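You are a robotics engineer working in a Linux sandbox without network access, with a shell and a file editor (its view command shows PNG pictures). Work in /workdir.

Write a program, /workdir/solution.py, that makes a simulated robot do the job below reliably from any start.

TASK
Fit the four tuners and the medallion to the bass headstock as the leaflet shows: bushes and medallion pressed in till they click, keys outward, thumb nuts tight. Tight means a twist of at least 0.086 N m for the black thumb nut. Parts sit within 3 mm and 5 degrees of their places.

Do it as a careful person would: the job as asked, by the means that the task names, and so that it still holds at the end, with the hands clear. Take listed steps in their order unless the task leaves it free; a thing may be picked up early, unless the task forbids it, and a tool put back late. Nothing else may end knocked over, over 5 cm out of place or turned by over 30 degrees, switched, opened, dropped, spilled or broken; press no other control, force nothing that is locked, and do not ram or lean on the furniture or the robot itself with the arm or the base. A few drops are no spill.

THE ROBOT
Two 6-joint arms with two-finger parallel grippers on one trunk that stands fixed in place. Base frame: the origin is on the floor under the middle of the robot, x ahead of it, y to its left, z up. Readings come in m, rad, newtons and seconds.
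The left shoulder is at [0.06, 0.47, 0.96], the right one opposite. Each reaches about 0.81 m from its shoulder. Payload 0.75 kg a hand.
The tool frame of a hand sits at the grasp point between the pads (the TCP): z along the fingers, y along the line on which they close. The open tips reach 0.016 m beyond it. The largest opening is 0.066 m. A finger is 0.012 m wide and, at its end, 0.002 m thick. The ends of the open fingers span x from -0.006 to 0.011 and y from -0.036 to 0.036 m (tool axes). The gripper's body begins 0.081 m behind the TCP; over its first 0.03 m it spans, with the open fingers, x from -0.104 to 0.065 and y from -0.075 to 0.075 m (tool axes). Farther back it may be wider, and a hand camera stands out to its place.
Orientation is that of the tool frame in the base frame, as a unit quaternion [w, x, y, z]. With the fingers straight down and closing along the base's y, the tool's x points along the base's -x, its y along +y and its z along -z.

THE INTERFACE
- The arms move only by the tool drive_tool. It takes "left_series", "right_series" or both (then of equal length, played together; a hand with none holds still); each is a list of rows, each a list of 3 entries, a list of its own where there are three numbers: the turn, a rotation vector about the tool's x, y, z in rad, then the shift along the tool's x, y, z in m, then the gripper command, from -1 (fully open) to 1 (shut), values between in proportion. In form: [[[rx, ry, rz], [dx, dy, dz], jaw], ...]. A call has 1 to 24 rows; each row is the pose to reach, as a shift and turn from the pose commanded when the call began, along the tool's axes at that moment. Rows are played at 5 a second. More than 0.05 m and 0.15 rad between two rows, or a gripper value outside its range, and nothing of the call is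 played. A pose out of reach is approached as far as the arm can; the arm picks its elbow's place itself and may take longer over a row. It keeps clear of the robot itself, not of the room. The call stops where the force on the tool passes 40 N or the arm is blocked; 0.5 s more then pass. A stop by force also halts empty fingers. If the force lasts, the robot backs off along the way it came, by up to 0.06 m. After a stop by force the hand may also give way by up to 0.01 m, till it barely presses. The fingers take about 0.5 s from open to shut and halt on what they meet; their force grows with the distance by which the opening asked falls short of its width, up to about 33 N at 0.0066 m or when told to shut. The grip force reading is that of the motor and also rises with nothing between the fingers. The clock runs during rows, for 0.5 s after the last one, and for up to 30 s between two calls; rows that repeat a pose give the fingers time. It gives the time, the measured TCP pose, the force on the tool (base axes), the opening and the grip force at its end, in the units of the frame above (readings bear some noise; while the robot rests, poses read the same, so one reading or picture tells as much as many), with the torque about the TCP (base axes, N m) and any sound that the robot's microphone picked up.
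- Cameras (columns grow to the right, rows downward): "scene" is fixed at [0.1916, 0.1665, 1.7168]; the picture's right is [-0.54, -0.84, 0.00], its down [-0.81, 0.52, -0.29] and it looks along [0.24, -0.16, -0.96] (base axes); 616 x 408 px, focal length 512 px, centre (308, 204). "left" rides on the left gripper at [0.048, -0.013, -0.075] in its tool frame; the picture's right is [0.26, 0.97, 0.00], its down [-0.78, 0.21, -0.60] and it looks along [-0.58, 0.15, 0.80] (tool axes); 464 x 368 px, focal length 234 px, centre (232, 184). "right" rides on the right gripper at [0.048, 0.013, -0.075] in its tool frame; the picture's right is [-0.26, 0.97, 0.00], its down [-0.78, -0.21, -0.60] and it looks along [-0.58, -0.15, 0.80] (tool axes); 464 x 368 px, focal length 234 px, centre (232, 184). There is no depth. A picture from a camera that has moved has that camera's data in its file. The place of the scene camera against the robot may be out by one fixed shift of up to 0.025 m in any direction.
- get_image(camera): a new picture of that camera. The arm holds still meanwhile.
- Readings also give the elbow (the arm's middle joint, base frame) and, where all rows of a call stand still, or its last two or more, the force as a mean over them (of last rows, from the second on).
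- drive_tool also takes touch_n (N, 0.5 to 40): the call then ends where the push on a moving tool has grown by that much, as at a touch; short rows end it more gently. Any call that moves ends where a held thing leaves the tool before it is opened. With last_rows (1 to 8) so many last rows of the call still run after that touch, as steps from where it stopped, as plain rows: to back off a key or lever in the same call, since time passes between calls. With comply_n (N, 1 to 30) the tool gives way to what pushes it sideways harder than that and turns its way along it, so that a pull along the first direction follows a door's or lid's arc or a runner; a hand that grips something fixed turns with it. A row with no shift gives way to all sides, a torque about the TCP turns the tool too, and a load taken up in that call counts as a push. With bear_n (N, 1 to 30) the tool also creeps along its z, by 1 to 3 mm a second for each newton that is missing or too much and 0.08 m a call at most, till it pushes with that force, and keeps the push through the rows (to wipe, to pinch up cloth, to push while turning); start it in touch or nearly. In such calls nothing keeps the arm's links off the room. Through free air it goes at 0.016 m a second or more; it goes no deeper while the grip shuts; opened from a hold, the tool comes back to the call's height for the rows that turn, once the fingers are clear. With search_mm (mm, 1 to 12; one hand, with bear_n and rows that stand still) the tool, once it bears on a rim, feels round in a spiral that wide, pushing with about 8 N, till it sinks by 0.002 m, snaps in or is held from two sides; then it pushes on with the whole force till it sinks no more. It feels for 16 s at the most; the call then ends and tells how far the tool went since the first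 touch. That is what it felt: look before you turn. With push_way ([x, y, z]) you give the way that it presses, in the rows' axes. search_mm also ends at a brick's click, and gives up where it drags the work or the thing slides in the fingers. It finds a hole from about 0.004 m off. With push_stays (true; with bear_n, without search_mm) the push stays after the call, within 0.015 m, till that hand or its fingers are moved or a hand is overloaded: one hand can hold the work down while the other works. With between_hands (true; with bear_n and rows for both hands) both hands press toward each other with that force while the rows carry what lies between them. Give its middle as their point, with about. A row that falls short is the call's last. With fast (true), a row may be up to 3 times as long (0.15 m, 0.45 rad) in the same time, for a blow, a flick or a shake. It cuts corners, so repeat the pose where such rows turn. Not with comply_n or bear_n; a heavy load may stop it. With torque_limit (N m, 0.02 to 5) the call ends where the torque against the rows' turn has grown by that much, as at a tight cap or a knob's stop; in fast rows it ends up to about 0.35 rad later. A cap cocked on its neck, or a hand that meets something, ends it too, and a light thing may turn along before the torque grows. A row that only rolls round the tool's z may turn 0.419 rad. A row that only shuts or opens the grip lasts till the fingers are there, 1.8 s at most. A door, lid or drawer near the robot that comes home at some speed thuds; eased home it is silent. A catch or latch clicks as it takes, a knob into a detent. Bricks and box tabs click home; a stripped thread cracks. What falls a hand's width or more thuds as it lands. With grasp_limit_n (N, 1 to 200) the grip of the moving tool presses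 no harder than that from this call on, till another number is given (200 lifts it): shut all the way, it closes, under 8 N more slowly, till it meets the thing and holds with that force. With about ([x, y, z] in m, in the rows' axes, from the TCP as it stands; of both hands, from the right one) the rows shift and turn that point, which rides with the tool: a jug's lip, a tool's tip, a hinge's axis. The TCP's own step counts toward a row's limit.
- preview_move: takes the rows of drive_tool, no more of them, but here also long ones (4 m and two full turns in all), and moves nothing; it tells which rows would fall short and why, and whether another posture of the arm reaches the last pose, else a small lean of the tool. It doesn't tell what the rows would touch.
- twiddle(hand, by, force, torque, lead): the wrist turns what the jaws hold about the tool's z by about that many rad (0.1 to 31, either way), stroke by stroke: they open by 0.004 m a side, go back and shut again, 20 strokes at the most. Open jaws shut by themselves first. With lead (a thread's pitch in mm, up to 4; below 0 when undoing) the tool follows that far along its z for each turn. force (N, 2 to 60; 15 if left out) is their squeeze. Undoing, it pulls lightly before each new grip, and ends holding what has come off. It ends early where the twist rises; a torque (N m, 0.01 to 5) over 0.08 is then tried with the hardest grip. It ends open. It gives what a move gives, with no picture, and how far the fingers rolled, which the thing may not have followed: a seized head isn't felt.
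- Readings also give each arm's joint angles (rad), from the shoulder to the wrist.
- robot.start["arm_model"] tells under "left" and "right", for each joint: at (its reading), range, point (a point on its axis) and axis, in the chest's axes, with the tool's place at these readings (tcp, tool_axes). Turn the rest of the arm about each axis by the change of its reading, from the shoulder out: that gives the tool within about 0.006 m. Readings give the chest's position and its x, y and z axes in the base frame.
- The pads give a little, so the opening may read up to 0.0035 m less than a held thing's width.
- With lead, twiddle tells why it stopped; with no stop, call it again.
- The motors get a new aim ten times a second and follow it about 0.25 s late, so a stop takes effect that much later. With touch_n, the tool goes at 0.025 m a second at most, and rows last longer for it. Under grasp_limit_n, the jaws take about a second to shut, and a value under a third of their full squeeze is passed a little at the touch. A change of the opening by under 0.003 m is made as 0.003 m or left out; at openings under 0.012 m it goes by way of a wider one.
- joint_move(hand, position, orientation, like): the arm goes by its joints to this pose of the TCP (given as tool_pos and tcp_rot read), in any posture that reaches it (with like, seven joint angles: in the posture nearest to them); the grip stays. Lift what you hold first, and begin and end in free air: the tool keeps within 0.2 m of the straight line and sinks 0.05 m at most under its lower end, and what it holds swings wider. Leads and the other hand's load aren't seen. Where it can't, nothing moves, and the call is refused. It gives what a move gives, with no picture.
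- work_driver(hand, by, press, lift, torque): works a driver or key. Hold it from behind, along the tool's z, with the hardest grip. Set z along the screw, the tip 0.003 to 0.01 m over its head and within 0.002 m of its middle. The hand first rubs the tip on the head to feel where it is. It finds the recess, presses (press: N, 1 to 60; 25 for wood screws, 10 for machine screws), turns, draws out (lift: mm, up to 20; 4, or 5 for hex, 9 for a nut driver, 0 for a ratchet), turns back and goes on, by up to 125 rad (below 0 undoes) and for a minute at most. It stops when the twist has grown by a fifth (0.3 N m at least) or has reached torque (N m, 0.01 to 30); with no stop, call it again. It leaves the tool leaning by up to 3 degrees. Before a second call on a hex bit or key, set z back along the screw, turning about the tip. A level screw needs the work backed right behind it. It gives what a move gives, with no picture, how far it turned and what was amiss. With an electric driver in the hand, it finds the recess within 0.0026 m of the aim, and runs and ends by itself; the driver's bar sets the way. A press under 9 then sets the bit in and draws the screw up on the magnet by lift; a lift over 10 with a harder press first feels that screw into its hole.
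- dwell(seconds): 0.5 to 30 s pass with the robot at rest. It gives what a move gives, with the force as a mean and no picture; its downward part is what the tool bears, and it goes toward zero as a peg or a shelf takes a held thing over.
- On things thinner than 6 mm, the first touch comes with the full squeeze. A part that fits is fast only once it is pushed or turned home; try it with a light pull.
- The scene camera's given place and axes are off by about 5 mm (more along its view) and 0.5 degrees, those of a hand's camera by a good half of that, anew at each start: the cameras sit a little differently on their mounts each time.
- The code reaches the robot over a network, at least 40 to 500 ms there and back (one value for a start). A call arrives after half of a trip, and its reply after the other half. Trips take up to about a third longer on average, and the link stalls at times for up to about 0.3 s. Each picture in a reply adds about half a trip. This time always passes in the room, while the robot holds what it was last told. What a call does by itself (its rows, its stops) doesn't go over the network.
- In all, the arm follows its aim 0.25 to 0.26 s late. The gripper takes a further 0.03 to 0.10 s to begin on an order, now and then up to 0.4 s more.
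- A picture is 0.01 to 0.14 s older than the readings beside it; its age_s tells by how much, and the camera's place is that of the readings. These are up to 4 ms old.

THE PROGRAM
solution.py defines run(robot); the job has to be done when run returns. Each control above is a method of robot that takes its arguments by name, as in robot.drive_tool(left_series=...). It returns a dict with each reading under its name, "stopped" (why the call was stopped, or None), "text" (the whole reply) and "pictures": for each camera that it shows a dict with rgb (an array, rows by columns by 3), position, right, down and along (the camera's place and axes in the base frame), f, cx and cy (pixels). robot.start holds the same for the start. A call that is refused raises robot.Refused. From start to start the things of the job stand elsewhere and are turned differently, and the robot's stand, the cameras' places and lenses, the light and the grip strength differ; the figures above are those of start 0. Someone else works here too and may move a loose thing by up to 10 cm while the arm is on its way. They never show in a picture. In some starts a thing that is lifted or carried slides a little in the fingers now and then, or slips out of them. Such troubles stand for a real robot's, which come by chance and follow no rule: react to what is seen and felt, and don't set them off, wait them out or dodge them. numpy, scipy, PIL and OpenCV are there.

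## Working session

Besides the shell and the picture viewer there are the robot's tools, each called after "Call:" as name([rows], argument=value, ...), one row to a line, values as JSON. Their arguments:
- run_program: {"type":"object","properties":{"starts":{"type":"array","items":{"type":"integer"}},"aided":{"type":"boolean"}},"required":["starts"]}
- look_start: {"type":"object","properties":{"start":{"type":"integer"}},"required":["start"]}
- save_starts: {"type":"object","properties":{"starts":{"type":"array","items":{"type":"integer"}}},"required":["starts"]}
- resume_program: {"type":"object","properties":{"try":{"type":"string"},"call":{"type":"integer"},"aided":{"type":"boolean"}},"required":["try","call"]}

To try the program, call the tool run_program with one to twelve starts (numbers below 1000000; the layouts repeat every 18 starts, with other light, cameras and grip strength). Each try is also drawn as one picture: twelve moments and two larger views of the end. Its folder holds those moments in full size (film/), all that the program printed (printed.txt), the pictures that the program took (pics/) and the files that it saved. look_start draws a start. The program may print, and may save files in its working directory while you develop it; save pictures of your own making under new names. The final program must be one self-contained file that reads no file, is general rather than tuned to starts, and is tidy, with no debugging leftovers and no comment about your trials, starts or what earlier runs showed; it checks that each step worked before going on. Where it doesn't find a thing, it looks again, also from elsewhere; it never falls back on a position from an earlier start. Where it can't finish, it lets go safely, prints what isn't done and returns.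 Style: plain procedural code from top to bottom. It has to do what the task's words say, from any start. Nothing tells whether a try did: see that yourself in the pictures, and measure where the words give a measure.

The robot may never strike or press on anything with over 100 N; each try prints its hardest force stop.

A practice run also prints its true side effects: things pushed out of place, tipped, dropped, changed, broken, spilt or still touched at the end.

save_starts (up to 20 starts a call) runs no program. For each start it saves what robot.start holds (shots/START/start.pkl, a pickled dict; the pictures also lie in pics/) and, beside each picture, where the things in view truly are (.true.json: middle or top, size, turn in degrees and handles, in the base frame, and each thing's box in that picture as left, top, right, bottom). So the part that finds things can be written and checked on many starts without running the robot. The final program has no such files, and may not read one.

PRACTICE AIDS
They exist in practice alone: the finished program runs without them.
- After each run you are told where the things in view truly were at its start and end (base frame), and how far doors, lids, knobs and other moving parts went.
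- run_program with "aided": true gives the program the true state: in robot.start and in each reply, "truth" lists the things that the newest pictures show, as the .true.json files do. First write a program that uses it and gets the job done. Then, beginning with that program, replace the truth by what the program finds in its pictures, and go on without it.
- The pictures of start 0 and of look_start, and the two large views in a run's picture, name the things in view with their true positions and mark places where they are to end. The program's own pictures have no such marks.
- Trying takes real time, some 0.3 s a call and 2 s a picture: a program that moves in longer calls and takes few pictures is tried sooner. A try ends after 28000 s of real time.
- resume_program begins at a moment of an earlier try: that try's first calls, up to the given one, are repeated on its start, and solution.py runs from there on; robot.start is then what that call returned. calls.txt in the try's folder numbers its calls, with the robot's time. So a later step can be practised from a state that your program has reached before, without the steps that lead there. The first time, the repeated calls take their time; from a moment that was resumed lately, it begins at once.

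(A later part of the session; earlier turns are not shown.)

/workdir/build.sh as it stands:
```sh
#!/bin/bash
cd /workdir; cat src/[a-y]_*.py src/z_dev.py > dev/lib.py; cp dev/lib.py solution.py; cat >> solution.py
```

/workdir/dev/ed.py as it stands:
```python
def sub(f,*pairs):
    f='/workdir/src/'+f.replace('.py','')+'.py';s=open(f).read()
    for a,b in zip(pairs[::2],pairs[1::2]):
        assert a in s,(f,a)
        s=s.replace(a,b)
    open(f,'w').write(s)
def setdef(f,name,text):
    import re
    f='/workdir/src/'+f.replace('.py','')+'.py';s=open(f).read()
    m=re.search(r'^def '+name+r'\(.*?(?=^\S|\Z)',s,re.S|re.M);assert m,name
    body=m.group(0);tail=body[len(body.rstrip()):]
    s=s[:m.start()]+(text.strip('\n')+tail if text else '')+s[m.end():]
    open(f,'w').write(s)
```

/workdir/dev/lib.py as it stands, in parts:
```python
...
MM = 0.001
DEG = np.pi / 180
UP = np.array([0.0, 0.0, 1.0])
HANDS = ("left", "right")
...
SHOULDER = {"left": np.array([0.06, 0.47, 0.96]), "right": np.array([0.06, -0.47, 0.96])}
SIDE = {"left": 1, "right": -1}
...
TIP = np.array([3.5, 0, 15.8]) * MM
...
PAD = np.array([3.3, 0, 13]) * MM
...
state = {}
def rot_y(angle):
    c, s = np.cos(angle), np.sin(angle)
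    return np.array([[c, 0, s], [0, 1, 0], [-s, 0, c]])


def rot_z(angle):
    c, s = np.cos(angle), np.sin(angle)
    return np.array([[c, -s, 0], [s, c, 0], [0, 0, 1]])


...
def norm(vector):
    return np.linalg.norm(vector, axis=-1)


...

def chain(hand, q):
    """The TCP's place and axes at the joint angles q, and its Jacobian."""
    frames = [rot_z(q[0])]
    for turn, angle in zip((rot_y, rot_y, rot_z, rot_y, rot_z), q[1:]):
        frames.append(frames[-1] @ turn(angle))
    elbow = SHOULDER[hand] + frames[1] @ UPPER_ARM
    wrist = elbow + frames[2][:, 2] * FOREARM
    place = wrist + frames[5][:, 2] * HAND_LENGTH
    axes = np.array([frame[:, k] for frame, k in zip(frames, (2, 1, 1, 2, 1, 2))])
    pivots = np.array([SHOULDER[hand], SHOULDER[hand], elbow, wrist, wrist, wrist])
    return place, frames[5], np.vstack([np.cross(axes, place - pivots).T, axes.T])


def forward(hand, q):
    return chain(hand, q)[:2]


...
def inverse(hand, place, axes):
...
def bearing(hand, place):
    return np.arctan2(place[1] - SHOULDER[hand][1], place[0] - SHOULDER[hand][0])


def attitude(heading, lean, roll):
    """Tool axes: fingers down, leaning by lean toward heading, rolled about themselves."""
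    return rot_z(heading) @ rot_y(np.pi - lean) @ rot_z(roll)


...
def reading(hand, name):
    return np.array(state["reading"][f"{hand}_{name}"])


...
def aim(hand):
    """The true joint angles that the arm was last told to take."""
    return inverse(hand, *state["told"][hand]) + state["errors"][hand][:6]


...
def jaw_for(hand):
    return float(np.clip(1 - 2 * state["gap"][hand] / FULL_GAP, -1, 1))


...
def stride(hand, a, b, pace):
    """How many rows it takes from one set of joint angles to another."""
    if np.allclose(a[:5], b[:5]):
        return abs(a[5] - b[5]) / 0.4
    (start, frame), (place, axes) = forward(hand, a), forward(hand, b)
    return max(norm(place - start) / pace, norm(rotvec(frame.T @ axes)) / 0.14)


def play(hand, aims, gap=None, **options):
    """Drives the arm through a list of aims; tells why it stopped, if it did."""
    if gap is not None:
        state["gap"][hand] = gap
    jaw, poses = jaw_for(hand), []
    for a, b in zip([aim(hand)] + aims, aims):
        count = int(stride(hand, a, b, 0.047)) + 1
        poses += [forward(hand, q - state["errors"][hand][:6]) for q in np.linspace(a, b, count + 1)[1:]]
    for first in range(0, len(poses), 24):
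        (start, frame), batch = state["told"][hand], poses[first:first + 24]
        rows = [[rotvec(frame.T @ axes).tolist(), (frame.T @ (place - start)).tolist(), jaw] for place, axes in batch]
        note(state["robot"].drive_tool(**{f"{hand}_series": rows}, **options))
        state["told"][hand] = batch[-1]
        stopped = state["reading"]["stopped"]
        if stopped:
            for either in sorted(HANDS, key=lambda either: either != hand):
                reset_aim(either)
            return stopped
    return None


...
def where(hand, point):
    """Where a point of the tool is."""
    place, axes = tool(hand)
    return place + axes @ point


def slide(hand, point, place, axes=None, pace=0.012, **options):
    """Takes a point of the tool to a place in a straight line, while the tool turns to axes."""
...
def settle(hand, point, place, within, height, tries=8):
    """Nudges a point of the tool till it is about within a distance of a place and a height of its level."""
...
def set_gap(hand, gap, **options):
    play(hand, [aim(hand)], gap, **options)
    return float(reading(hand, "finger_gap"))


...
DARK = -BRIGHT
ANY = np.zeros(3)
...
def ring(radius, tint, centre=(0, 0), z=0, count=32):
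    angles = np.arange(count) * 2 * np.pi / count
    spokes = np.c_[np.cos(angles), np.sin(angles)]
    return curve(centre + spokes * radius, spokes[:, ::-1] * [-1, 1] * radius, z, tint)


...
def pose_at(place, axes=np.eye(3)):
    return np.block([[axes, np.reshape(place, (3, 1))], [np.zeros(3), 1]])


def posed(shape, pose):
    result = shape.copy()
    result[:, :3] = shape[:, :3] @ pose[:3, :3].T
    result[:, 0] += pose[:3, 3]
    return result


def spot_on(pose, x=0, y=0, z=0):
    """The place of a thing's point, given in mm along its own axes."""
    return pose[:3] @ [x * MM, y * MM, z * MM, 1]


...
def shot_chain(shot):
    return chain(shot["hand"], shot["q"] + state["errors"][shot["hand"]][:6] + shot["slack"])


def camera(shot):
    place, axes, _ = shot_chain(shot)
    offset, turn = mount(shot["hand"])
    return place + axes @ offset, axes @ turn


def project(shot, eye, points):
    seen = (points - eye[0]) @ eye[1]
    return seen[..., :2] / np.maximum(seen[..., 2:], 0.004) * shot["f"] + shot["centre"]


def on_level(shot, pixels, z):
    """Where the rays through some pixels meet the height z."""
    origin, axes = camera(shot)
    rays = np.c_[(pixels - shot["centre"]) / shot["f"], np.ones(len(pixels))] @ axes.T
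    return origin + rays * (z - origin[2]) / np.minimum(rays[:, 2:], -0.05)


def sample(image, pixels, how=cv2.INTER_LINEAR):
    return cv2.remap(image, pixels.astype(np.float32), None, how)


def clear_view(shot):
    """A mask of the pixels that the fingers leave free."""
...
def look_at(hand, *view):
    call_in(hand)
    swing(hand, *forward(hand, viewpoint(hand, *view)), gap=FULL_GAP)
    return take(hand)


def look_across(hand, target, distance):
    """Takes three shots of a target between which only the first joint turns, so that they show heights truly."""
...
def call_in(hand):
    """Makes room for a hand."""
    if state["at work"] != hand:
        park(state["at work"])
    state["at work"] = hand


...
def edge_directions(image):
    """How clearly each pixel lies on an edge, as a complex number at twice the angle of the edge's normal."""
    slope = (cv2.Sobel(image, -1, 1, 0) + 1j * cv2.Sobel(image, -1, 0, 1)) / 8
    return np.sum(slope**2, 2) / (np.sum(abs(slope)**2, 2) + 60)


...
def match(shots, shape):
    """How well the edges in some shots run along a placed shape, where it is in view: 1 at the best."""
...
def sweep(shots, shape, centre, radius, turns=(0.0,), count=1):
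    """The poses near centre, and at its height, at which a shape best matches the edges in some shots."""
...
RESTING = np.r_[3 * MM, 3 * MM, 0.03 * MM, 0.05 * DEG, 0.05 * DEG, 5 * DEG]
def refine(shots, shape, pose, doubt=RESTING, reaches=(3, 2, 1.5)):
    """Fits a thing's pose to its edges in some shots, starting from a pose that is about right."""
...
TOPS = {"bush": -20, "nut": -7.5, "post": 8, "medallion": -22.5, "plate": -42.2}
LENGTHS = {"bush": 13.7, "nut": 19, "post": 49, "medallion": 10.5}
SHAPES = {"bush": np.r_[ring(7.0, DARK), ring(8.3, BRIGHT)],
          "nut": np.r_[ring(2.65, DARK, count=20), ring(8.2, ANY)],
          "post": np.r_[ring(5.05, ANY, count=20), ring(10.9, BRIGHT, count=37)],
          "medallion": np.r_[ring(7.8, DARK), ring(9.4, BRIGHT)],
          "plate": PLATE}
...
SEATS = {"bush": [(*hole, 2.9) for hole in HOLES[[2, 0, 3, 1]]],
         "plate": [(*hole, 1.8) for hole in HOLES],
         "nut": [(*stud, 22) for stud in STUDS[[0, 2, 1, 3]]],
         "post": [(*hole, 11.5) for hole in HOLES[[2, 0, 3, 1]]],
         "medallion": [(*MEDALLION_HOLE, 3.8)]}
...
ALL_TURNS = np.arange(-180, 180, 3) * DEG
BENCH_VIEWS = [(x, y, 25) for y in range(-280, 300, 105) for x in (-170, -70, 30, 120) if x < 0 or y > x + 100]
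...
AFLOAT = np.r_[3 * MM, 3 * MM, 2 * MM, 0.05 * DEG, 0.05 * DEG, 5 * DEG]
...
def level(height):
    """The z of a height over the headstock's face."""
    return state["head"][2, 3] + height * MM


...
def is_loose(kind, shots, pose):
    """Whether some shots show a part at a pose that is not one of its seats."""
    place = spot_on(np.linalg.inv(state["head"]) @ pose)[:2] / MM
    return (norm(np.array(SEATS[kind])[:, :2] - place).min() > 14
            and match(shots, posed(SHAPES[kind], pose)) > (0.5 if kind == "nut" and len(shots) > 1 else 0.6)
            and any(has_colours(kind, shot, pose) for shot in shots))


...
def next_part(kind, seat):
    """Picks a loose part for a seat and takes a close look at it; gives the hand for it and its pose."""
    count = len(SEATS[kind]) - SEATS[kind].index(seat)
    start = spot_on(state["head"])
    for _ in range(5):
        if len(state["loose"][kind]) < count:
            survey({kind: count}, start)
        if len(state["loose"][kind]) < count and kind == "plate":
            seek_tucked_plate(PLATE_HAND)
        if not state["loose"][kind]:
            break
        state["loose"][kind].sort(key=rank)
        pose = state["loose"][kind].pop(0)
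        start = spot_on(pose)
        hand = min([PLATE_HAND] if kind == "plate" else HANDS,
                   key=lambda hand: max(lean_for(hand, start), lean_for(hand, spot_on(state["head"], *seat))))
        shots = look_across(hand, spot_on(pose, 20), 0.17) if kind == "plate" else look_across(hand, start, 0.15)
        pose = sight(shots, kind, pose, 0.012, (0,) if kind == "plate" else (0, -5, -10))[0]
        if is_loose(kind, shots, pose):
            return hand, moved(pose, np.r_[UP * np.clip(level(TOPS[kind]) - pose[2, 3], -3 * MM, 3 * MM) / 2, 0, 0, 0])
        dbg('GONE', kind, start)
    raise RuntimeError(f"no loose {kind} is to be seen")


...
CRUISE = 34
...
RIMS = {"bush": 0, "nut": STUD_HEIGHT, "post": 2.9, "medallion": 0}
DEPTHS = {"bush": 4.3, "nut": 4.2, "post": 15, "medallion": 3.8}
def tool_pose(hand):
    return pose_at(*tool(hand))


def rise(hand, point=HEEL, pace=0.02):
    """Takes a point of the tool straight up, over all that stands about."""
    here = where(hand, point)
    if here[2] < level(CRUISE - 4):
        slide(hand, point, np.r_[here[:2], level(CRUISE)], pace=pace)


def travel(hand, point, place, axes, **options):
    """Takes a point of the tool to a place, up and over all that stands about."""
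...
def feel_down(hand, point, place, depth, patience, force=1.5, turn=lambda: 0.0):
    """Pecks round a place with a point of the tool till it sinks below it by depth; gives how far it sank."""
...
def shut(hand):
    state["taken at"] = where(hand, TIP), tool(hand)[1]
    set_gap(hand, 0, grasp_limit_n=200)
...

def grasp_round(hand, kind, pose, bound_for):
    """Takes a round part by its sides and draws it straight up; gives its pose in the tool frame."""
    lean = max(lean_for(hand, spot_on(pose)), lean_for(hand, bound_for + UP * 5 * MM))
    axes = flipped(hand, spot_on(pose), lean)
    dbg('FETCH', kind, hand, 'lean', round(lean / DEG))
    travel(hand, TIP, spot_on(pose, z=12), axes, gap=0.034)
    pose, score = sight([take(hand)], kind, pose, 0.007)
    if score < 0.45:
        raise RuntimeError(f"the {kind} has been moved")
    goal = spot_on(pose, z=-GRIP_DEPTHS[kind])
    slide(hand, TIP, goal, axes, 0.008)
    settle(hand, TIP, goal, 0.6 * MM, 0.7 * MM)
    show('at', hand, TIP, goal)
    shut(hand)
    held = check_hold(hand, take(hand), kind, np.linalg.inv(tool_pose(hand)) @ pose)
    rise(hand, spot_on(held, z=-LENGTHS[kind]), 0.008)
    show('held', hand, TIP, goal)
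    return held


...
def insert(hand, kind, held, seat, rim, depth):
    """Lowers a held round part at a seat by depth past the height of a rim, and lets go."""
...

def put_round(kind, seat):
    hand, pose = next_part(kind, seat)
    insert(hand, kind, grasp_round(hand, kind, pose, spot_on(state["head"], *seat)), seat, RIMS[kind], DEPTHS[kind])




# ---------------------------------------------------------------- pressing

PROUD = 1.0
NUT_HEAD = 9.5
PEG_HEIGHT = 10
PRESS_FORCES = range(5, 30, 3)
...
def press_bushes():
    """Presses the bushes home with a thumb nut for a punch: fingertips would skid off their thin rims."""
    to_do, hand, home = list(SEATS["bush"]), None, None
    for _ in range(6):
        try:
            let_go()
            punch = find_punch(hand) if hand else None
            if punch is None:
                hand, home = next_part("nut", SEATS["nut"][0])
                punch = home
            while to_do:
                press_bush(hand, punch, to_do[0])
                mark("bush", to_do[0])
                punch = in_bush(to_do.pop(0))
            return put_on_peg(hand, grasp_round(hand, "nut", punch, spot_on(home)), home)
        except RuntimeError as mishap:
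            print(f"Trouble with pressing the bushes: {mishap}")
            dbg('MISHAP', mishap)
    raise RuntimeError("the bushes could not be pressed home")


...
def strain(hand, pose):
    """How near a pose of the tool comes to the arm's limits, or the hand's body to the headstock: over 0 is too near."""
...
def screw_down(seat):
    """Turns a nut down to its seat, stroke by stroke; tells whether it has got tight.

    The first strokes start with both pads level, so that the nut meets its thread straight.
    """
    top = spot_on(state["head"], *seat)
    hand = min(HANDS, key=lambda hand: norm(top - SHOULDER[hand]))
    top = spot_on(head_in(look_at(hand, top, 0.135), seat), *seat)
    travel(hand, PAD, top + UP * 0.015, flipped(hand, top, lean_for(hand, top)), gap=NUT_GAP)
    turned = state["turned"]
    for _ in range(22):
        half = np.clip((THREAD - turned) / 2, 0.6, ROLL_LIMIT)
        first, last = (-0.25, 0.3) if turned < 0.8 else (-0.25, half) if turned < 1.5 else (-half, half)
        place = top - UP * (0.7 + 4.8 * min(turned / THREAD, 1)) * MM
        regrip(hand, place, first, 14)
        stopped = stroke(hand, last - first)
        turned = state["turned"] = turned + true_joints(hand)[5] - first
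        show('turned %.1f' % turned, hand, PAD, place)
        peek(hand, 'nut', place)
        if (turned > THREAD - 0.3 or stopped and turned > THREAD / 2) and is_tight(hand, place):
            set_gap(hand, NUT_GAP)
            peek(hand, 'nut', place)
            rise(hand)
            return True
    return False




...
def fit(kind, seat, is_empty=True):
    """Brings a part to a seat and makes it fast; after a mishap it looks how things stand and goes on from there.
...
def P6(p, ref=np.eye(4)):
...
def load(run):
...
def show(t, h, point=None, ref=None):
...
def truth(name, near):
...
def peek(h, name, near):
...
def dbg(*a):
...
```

View /workdir/v/m.png

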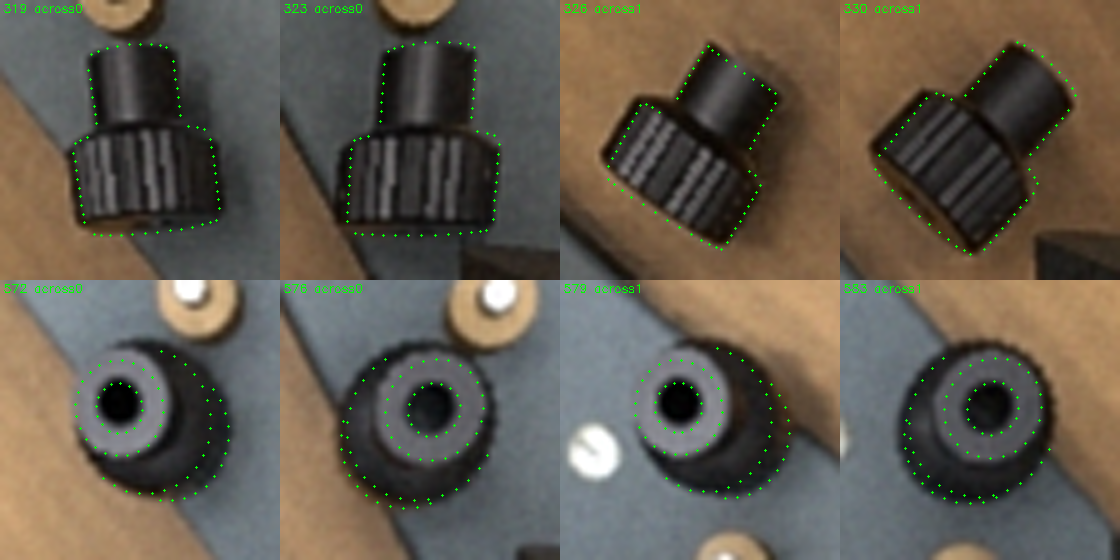

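```bash
cd /workdir; cp dev/src_073/f_skill.py src/f_skill.py; cat > src/k_fall.py <<'EOF'


# ---------------------------------------------------------------- a nut that has fallen
# Its rest is a pose at the middle of its shoulder, with z up and, if it lies on its side, x toward its foot.

TABLE = -44
RACK = -34
NUT_RADIUS = 8.7
POSTURES = {"lying": rot_y(-np.pi / 2), "upside down": rot_y(np.pi), "upright": np.eye(3)}
SLANT = np.array([1, 0, -1])


def nut_on(rest, posture):
    """The nut's own pose at a rest."""
    return rest @ pose_at(POSTURES[posture][:, 2] * NUT_HEAD * MM, POSTURES[posture])


def nut_outline(shot, rest, posture):
    """The outline that a nut shows in a shot, in the frame of its rest."""
    eye = np.linalg.solve(nut_on(rest, posture), np.r_[camera(shot)[0], 1])[:3]
    near = eye * [1, 1, 0] / norm(eye[:2])
    across, open_side = np.cross(UP, near), near * np.sign(eye[2])
    top, shoulder = ring(8.2, DARK), ring(8.2, DARK, z=-10)
    foot = ring(5, ANY, z=-LENGTHS["nut"], count=24)
    if posture == "upright":
        edges = [SHAPES["nut"]]
    elif posture == "upside down":
        edges = [foot, ring(2.65, DARK, z=-LENGTHS["nut"], count=16), top[top[:, 1] @ near > 0.3],
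                 shoulder[shoulder[:, 1] @ near < 0.3]]
    else:
        edges = [top[top[:, 1] @ open_side < -0.3], foot[foot[:, 1] @ open_side > 0.3],
                 shoulder[abs(shoulder[:, 1] @ open_side - 0.55) < 0.25]]
        for rim, outward in zip(edges, (UP, -UP, -UP)):
            rim[:, 1] = outward
        edges.append([[(side * radius * across - z * UP) * MM, side * across, UP, DARK] for side in (1, -1)
                      for radius, heights in ((NUT_RADIUS, range(1, 10)), (5, range(12, 19))) for z in heights])
    return posed(np.concatenate(edges), nut_on(np.eye(4), posture))


def is_black_nut(shot, rest, posture):
    """Whether a shot shows a nut's colour at a rest that is off the seats."""
    inside = np.concatenate([ring(radius, ANY, z=z) for radius, z in ((6, -3), (6, -7), (3.5, -14))])
    colours, around = (sample(shot["rgb"], project(shot, camera(shot), shape[None, :, 0]))[0]
                       for shape in (posed(inside, nut_on(rest, posture)), posed(ring(17, ANY), rest)))
    colour, place = np.median(colours, 0), spot_on(np.linalg.inv(state["head"]) @ rest) / MM
    if posture == "lying": dbg('black', colour, np.median(around.max(1)))
    return (np.percentile(colours.max(1), 30) < 0.7 * np.median(around.max(1)) and colour[0] < 1.6 * colour[2] + 5
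            and (posture == "lying" or norm(np.array(SEATS["nut"] + SEATS["bush"])[:, :2] - place[:2]).min() > 12))


def fit_fallen(shots, place, grounds):
    """The posture and rest of a nut that some shots show near a place, on one of some grounds, or None."""
    middle, rough, fine = shots[len(shots) // 2], [], []
    pixel = project(middle, camera(middle), place[None])
    for ground in grounds:
        for posture, turn in [("upside down", 0), ("upright", 0)] + [("lying", turn) for turn in ALL_TURNS[::5]]:
            rest = pose_at(on_level(middle, pixel, level(ground + 9))[0], rot_z(turn))
            shape = nut_outline(middle, rest, posture)
            rest = sweep(shots, shape, spot_on(rest), 8 * MM, [turn])[0]
            rough.append((match(shots, posed(shape, rest)), posture, rest))
    for _, posture, rest in sorted(rough, key=lambda fit: -fit[0])[:4]:
        for _ in range(2):
            rest = refine(shots, nut_outline(middle, rest, posture), rest, AFLOAT if len(shots) > 1 else RESTING)
        fine.append((np.mean([match([shot], posed(nut_outline(shot, rest, posture), rest)) for shot in shots]),
                     posture, rest))
    score, posture, rest = max(fine, key=lambda fit: fit[0])
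    if len(shots) > 1: dbg('fallen', round(score, 2), posture, P6(rest), truth('nut', spot_on(rest)))
    return (posture, rest) if score > 0.5 and is_black_nut(middle, rest, posture) else None


def dark_lumps(shot, count):
    """The places on the table where a shot most clearly shows something dark of a nut's size."""
    scale = shot["f"] * MM / (camera(shot)[0][2] - level(TABLE))
    grey = cv2.GaussianBlur(np.log(shot["rgb"].max(2) + 15), (0, 0), 5 * scale)
    xx, yy, xy = (cv2.Sobel(grey, -1, *orders) for orders in ((2, 0), (0, 2), (1, 1)))
    hollow = (xx + yy - np.hypot(xx - yy, 2 * xy)) * cv2.erode(clear_view(shot), np.ones((9, 9)), borderValue=0)
    rows, columns = np.nonzero((hollow == cv2.dilate(hollow, np.ones((15, 15)))) & (hollow > 0))
    return on_level(shot, np.c_[columns, rows][np.argsort(-hollow[rows, columns])[:count]], level(TABLE + 12))


def nearer_hand(place):
    return min(HANDS, key=lambda hand: norm(place - SHOULDER[hand]))


def find_fallen_nut(targets):
    """Looks at some places in turn till it sees a nut that is off the seats; gives its posture and rest, or None."""
    for target in targets:
        shot = look_at(nearer_hand(target), target, 0.2)
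        for place in dark_lumps(shot, 10):
            found = fit_fallen([shot], place, (TABLE + 4, 0))
            if found:
                place = spot_on(found[1])
                found = fit_fallen(look_across(nearer_hand(place), place, 0.16), place, (TABLE, RACK, -14, 0))
            if found:
                return found
    return None


def bare_spot(hand):
    """A rest on the table with nothing round it, where a hand has room to lean over a nut."""
    centre = np.r_[SHOULDER[hand][:2] + [0.35, -0.15 * SIDE[hand]], level(TABLE)]
    shot = look_at(hand, centre, 0.22)
    grid = centre + np.dstack([*np.mgrid[-100:101, -100:101], np.zeros((201, 201))]) * MM
    pixels = project(shot, camera(shot), grid)
    ground = cv2.GaussianBlur(sample(shot["rgb"], pixels), (0, 0), 1.5)
    is_bare = (abs(edge_directions(ground)) < 0.3) & (sample(clear_view(shot), pixels, cv2.INTER_NEAREST) > 0)
    room = np.minimum(cv2.distanceTransform(is_bare.astype(np.uint8), cv2.DIST_L2, 3), 35) * MM
    place = grid.reshape(-1, 3)[np.argmax(room - 0.25 * norm(grid - centre))]
    dbg('stage', place * 1e3, room.max())
    return pose_at(place + UP * NUT_RADIUS * MM, rot_z(bearing(hand, place) - SIDE[hand] * 50 * DEG))


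def lying_grip(along, fingers, side=1):
    """The tool's pose on a lying nut: across it at some mm along it or, at 0, on its two ends."""
    fingers = fingers * [along != 0, 1, 1] / norm(fingers * [along != 0, 1, 1])
    closing = side * (np.cross([1, 0, 0], fingers) if along else np.array([1, 0, 0]))
    axes = np.c_[np.cross(closing, fingers), closing, fingers] / [norm(closing), norm(closing), 1]
    return pose_at(np.array([along, 0, -1]) * MM - axes @ PAD, axes)


def ways_to_shift(hand, posture, rest, stage):
    """Ways to lay a fallen nut on its side at a stage: the width that is taken, and the tool's poses here and there."""
    ways, outward = [], bearing(hand, spot_on(rest))
    for heading, lean in ((0, 22), (outward, 3), (-SIDE[hand] * np.pi / 2, 25), (outward, 25), (outward, 38)):
        axes = attitude(heading, lean * DEG, np.pi)
        fingers = axes[:, 2] @ rest[:3, :3]
        if posture == "lying":
            ways += [[(width, rest @ lying_grip(along, fingers, side), stage @ lying_grip(along, fingers * [1, 0, 1], side))
                      for side in (1, -1)] for along, width in ((-5, 16.4), (0, 19), (5, 10))]
        elif lean > 20:
            ways.append([(10, pose_at(spot_on(rest, z=5.5) - axes @ PAD, axes), stage @ lying_grip(-5, SLANT))])

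    def effort(way):
        return max(strain(hand, way[1]), strain(hand, way[2]))

    return [way for way in (min(choice, key=effort) for choice in ways) if effort(way) < 0]


def creep_down(hand, pose, **options):
    """Lowers the pads to a pose of the tool in short steps; tells whether nothing was in the way."""
    goal, axes = spot_on(pose, *PAD / MM), pose[:3, :3]
    path = np.linspace(np.r_[goal[:2], level(CRUISE + 6)], goal, 14)
    travel(hand, PAD, path[0], axes, **options)
    settle(hand, PAD, path[0], MM, MM, 3)
    for place in path[1:]:
        slide(hand, PAD, place, axes, 0.008, learning=0.1)
        show('creep', hand, PAD, place)
        if norm(where(hand, PAD) - place) > 5 * MM:
            return False
    return True


def take_fallen(hand, width, pose):
    """Tries to take a fallen nut where it is so many mm wide, and rises; tells whether it is held."""
    call_in(hand)
    is_held = creep_down(hand, pose, gap=(width + 9) * MM)
    if is_held:
        settle(hand, PAD, spot_on(pose, *PAD / MM), MM, 0.8 * MM, 4)
        shut(hand)
        is_held = abs(reading(hand, "finger_gap") - width * MM) < 3 * MM
        dbg('NOTE took', width, reading(hand, "finger_gap"))
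    if not is_held:
        set_gap(hand, (width + 9) * MM)
    rise(hand, pace=0.008)
    return is_held


def shift_nut(hand, posture, rest, stage, failures):
    """Tries to lay a fallen nut on its side at a stage, in a new way after each failure; tells whether it has."""
    ways = ways_to_shift(hand, posture, rest, stage)
    if not ways:
        raise RuntimeError("a nut has fallen out of reach")
    width, here, there = ways[failures % len(ways)]
    dbg('SHIFT', hand, posture, failures, len(ways), width, here[:3, 2])
    if not take_fallen(hand, width, here):
        return False
    creep_down(hand, pose_at(UP * 8 * MM) @ there)
    feel_down(hand, PAD, spot_on(there, *PAD / MM), 2 * MM, 1)
    set_gap(hand, (width + 5) * MM)
    set_gap(hand, (width + 9) * MM)
    peek(hand, 'nut', spot_on(stage))
    rise(hand, pace=0.008)
    return True


def clear_headstock():
    """Takes a nut that has fallen on the headstock off it."""
    for failures in range(6):
        found = find_fallen_nut([spot_on(state["head"], y=y) for y in (30, -50)])
        if found is None or found[1][2, 3] < level(0):
            return
        hand = nearer_hand(spot_on(found[1]))
        shift_nut(hand, *found, bare_spot(hand), failures)


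def recover_nut(seat):
    """Takes up a fallen nut so that it can be held upright; gives the hand and the nut's pose in the tool frame.

    A nut that lies ready at the stage is taken at a slant of 45 degrees: half a roll of the hand then stands it up.
    """
    views = [spot_on(state["head"], x, y, -30) for x, y, _ in BENCH_VIEWS]
    place, stages, failures = spot_on(state["head"], -130, -150, -30), {}, 0
    for _ in range(14):
        found = find_fallen_nut([place] + sorted(views, key=lambda view: norm(view - place)))
        if found is None:
            raise RuntimeError("no loose nut is to be seen")
        posture, rest = found
        place, hand = spot_on(rest), nearer_hand(spot_on(rest))
        if posture == "upright":
            return hand, grasp_round(hand, "nut", nut_on(rest, posture), spot_on(state["head"], *seat))
        stage = stages[hand] = stages[hand] if hand in stages else bare_spot(hand)
        if posture == "lying" and norm(place - spot_on(stage)) < 0.025 and rest[:3, 0] @ stage[:3, 0] > 0.9:
            if take_fallen(hand, 16.4, rest @ lying_grip(-5, SLANT)):
                return hand, np.linalg.inv(lying_grip(-5, SLANT)) @ nut_on(np.eye(4), posture)
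        elif shift_nut(hand, posture, rest, stage, failures):
            place, failures = spot_on(stage), 0
        else:
            failures += 1
    raise RuntimeError("a fallen nut could not be taken up")
EOF
cd dev; cat > /tmp/e.py <<'EOF'
from ed import *
sub('b_move','''    jaw, poses = jaw_for(hand), []
    for a, b in zip([aim(hand)] + aims, aims):
        count = int(stride(hand, a, b, 0.047)) + 1
        poses += [forward(hand, q - state["errors"][hand][:6]) for q in np.linspace(a, b, count + 1)[1:]]
''','''    jaw, poses, to_read = jaw_for(hand), [], np.array([aim(hand)] + aims) - state["errors"][hand][:6]
    for a, b in zip(to_read, to_read[1:]):
        poses += [forward(hand, q) for q in np.linspace(a, b, int(stride(hand, a, b, 0.047)) + 2)[1:]]
''')
sub('f_skill','''    count = len(SEATS[kind]) - SEATS[kind].index(seat)
''','''    count = len(SEATS[kind]) - SEATS[kind].index(seat) if kind == "plate" else 1
''','''        if is_loose(kind, shots, pose):
            return hand,''','''        if is_loose(kind, shots, pose) and (kind != "nut" or pose[2, 3] > level(TOPS[kind] - 5.5)):
            return hand,''',
'''def grasp_round(''','''def check_tilt(hand, shot, held):
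    """Gives the medallion's pose in the tool frame, anew if a shot shows that it has swung between the pads."""
    pivot, fits = pose_at(-UP * 3.5 * MM), []
    for angle in np.arange(-36, 37, 3) * DEG:
        swung = pose_at(spot_on(held @ pivot), rot_y(angle) @ held[:3, :3]) @ np.linalg.inv(pivot)
        pose = refine([shot], SHAPES["medallion"], tool_pose(hand) @ swung, RESTING, (5, 3, 2, 1.5))
        score = match([shot], posed(SHAPES["medallion"], pose)) - 0.03 * norm(spot_on(pose - tool_pose(hand) @ swung)) / MM
        fits.append((score + 0.03 * (abs(angle) < DEG), np.linalg.inv(tool_pose(hand)) @ pose))
    dbg('tilt', np.argmax([f[0] for f in fits]) * 3 - 36, round(max(f[0] for f in fits), 2), round(fits[12][0], 2))
    return max(fits, key=lambda fit: fit[0])[1]


def grasp_round(''')
setdef('f_skill','put_round','''
def put_round(kind, seat):
    try:
        hand, pose = next_part(kind, seat)
    except RuntimeError:
        if kind != "nut":
            raise
        hand, held = recover_nut(seat)
    else:
        held = grasp_round(hand, kind, pose, spot_on(state["head"], *seat))
    insert(hand, kind, held, seat, RIMS[kind], DEPTHS[kind])
''')
sub('g_bush','''            if punch is None:
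''','''            if hand and punch is None:
                clear_headstock()
            if punch is None:
''')
sub('i_nut','''    hand = min(HANDS, key=lambda hand: norm(top - SHOULDER[hand]))
''','''    hand = nearer_hand(top)
''')
sub('k_fall','''def nearer_hand(place):
    return min(HANDS, key=lambda hand: norm(place - SHOULDER[hand]))


''','')
sub('a_kin','''def chain(hand, q):''','''def nearer_hand(place):
    return min(HANDS, key=lambda hand: norm(place - SHOULDER[hand]))


def chain(hand, q):''')
EOF
PYTHONPATH=.:$PYTHONPATH python /tmp/e.py; cd ..; ./build.sh < dev/full.py; cd dev; cat > /tmp/v.py <<'EOF'
import lib
from vis import *
D=[];lib.dbg=lambda *a:D.append(a)
for run in ['73:131','74:132','74:28','73:133','73:136','73:139','68:123']:
    L=load(run)
    S=[s for s in L if s['tag']=='medallion' and 0.015<s['gap']<0.02]
    s=S[0];T=pose_at(*shot_chain(s)[:2]);
    held=np.linalg.inv(T)@refine([s],SHAPES['medallion'],pose_at(spot_on(T,*TIP/MM)+UP*4*MM),RESTING,(8,5,3,2,1.5))
    row=[]
    for s in S[1:12]:
        lib.tool_pose=lambda h:pose_at(*shot_chain(s)[:2])
        held=check_tilt('right',s,held);row.append('%d(%.2f/%.2f)'%(np.arccos(-held[2,2])/DEG,*D[-1][2:]))
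    print(run,*row)
# fallen nuts, offline
lib.truth=lambda *a:''
for r in ('74:131','74:105','74:110','74:132','74:28'):
    L=load(r);S=[s for s in L if (s['tag'].startswith('drop') or s['tag']=='views') and s['gap']>0.06 and camera(s)[0][2]>0.92][-14:]
    F={}
    for s in S:
        for c in dark_lumps(s,10):
            f=fit_fallen([s],c,(-40,))
            if f: k=(tuple((f[1][:2,3]*50).round()/50),f[0][:3]);F[k]=F.get(k,0)+1
    print(r,*['%.2f,%.2f%s:%d'%(*k[0],k[1],v) for k,v in sorted(F.items())])
H=np.array([[0.41,-0.32,0.749]])
for hand in HANDS:
    p=np.r_[SHOULDER[hand][:2]+[0.35,-0.15*SIDE[hand]],0.749];st=pose_at(p,rot_z(bearing(hand,p)-SIDE[hand]*50*DEG));g=st@lying_grip(-5,SLANT)
    print(hand,inverse(hand,spot_on(g),g[:3,:3]),strain(hand,g),g[:3,0],(np.linalg.inv(lying_grip(-5,SLANT))@nut_on(np.eye(4),'lying'))[:3,2:].T*[[1],[1e3]])
    for c in ([0.41,-0.1,0.749],[0.32,-0.2,0.749],[0.41,-0.2,0.749],[0.52,0.06,0.793],[0.41,0.05,0.749],p):
        if nearer_hand(np.array(c))==hand: print(c,[len(ways_to_shift(hand,'lying',pose_at(c,rot_z(a)),st)) for a in np.arange(0,6.2,0.52)],len(ways_to_shift(hand,'upside down',pose_at(c),st)))
EOF
PYTHONPATH=.:$PYTHONPATH python /tmp/v.py
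```

```text
73:131 21(0.93/0.93) 39(0.90/0.86) 39(0.93/0.93) 60(0.71/0.44) 60(0.75/0.75) 59(0.72/0.72) 59(0.76/0.76) 62(0.69/0.69) 62(0.73/0.73) 62(0.72/0.72)
74:132 21(0.94/0.94) 21(0.91/0.91) 21(0.91/0.91) 21(0.97/0.97) 21(1.01/1.01) 21(0.94/0.94) 6(0.83/0.73) 10(0.89/0.89) 9(0.92/0.92) 10(0.93/0.93) 10(0.92/0.92)
74:28 21(0.97/0.97) 21(0.94/0.94) 21(0.91/0.91) 21(0.93/0.93) 21(0.95/0.95) 21(0.94/0.94) 21(0.97/0.97)
73:133 22(0.94/0.94) 22(0.96/0.96)
73:136 21(0.94/0.94) 21(0.98/0.98) 21(0.94/0.94) 21(0.90/0.90)
73:139 20(0.92/0.92) 20(0.98/0.98)
68:123 23(0.93/0.93) 23(0.93/0.93)
74:131 0.28,-0.48lyi:1 0.28,-0.24lyi:1 0.30,-0.12lyi:7 0.30,-0.00lyi:1 0.32,-0.12lyi:2 0.36,-0.18upr:5 0.36,-0.14upr:5 0.36,0.16upr:1 0.40,-0.16lyi:2 0.42,-0.12lyi:8
74:105 0.36,-0.22upr:6 0.36,-0.18upr:6 0.36,-0.12upr:5 0.36,-0.06lyi:9 0.42,-0.20lyi:7 0.42,-0.08lyi:3 0.42,0.08lyi:1
74:110 0.36,-0.18lyi:1 0.36,-0.18upr:5 0.36,-0.10lyi:1 0.36,-0.08lyi:3 0.36,-0.02upr:1 0.36,0.08lyi:1 0.36,0.12upr:1 0.40,-0.16lyi:3 0.44,-0.04lyi:1 0.52,-0.00lyi:1 0.54,0.06lyi:1 0.70,0.00lyi:1
74:132 0.34,-0.08lyi:2 0.34,-0.08ups:4 0.36,-0.02upr:2 0.36,0.02lyi:1 0.36,0.16upr:2 0.38,-0.22ups:4 0.38,-0.20upr:1 0.50,-0.00lyi:1 0.50,-0.00ups:1 0.52,-0.12lyi:1 0.54,-0.02lyi:2 0.60,0.32upr:1 0.70,0.16lyi:1 0.74,-0.00lyi:1
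74:28 -0.06,0.16lyi:1 0.04,0.10lyi:1 0.04,0.14lyi:1 0.16,0.10lyi:1 0.18,0.12lyi:1 0.28,0.12lyi:1 0.32,-0.24ups:2 0.32,-0.22lyi:2 0.32,-0.08lyi:3 0.32,-0.06lyi:1 0.36,-0.02upr:1 0.36,0.04upr:2 0.36,0.08lyi:1 0.36,0.08upr:1 0.40,-0.10lyi:1 0.42,-0.10lyi:2 0.52,0.04lyi:1 0.60,0.44ups:1 0.74,-0.00lyi:1
left [-0.01  0.55  2.26 -1.53  0.74  2.66] -0.13745696036107535 [-0.2   0.68 -0.71] [[ 0.71  0.   -0.71]
 [ 5.77  0.    9.11]]
[0.52, 0.06, 0.793] [9, 10, 10, 9, 6, 6, 9, 10, 10, 9, 6, 6] 2
[0.41, 0.05, 0.749] [13, 12, 12, 13, 13, 13, 13, 12, 12, 13, 13, 13] 2
[0.41 0.32 0.75] [9, 9, 6, 7, 9, 9, 9, 9, 6, 6, 9, 9] 1
right [ 0.01  0.55  2.26  1.53  0.74 -2.66] -0.13745696036107535 [-0.2  -0.68 -0.71] [[ 0.71  0.   -0.71]
 [ 5.77  0.    9.11]]
[0.41, -0.1, 0.749] [11, 11, 11, 11, 10, 10, 11, 11, 11, 11, 10, 10] 2
[0.32, -0.2, 0.749] [11, 11, 11, 11, 8, 8, 11, 11, 11, 11, 8, 8] 2
[0.41, -0.2, 0.749] [11, 11, 11, 11, 8, 10, 11, 11, 11, 11, 8, 10] 2
[ 0.41 -0.32  0.75] [9, 9, 9, 7, 6, 9, 9, 9, 9, 7, 6, 9] 1
```

```bash
cd /workdir && ls && ls src dev && wc -l src/*.py && ls runs 2>/dev/null | tail -5
```

```text
__pycache__
build.sh
dev
pics
runs
shots
solution.py
src
start0
v
dev:
base.py
cal1.py
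cal2.py
cal3.py
cal4.py
cal4h.py
cal5.py
cal5h.py
cal6.py
cal7.py
cov.py
d.py
d.sh
dir.txt
e1.py
e10.py
e11.py
e12.py
e13.py
e14.py
e2.py
e3.py
e4.py
e5.py
e6.py
e7.py
e8.py
e9.py
ed.py
ev.sh
fg1.py
fg2.py
final.py
final_067.py
fr1.py
fr2.py
fr3.py
fr4.py
fr5.py
full.py
g.sh
gain.txt
geo.py
gp.sh
hump.py
kin0.py
lay.pkl
lib.py
mont.py
moved.py
mv.py
none.txt
ns.py
nuts.py
o1.py
o2.py
outline.npy
p1.py
p2.py
p3.py
p4.py
pb.py
pd.py
pj.py
pk.py
plot.py
pn.py
pr.py
pr2.py
pr3.py
pr4.py
pu.py
q1.py
q2.pkl
q2.py
q3.py
q4.py
q5.py
q6.py
q7.py
s2.py
s3.py
seen.sh
sg.txt
slips.py
src_068
src_073
sysid.py
t.py
t1.py
t10.py
t11.py
t2.py
t3.py
t4.py
t5.py
t6.py
t7.py
t8.py
t9.py
u1.py
u10.py
u11.py
u12.py
u13.py
u14.py
u15.py
u16.py
u17.py
u18.py
u2.py
u3.py
u4.py
u5.py
u6.py
u7.py
u8.py
u9.py
v.py
vis.py
x.py
x_b.py
x_bush.py
x_d.py
x_d2.py
x_g2.py
x_g3.py
x_grip.py
x_m.py
x_nut1.py
x_p.py
x_stress.py
x_wedge.py

src:
a_kin.py
b_move.py
c_see.py
d_cal.py
e_survey.py
f_skill.py
g_bush.py
h_plate.py
i_nut.py
j_post.py
k_fall.py
m_job.py
z_dev.py
  114 src/a_kin.py
  177 src/b_move.py
  199 src/c_see.py
  137 src/d_cal.py
  197 src/e_survey.py
  309 src/f_skill.py
  113 src/g_bush.py
  167 src/h_plate.py
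   80 src/i_nut.py
   55 src/j_post.py
  215 src/k_fall.py
  153 src/m_job.py
   70 src/z_dev.py
 1986 total
074_start105
074_start110
074_start131
074_start132
074_start28
```

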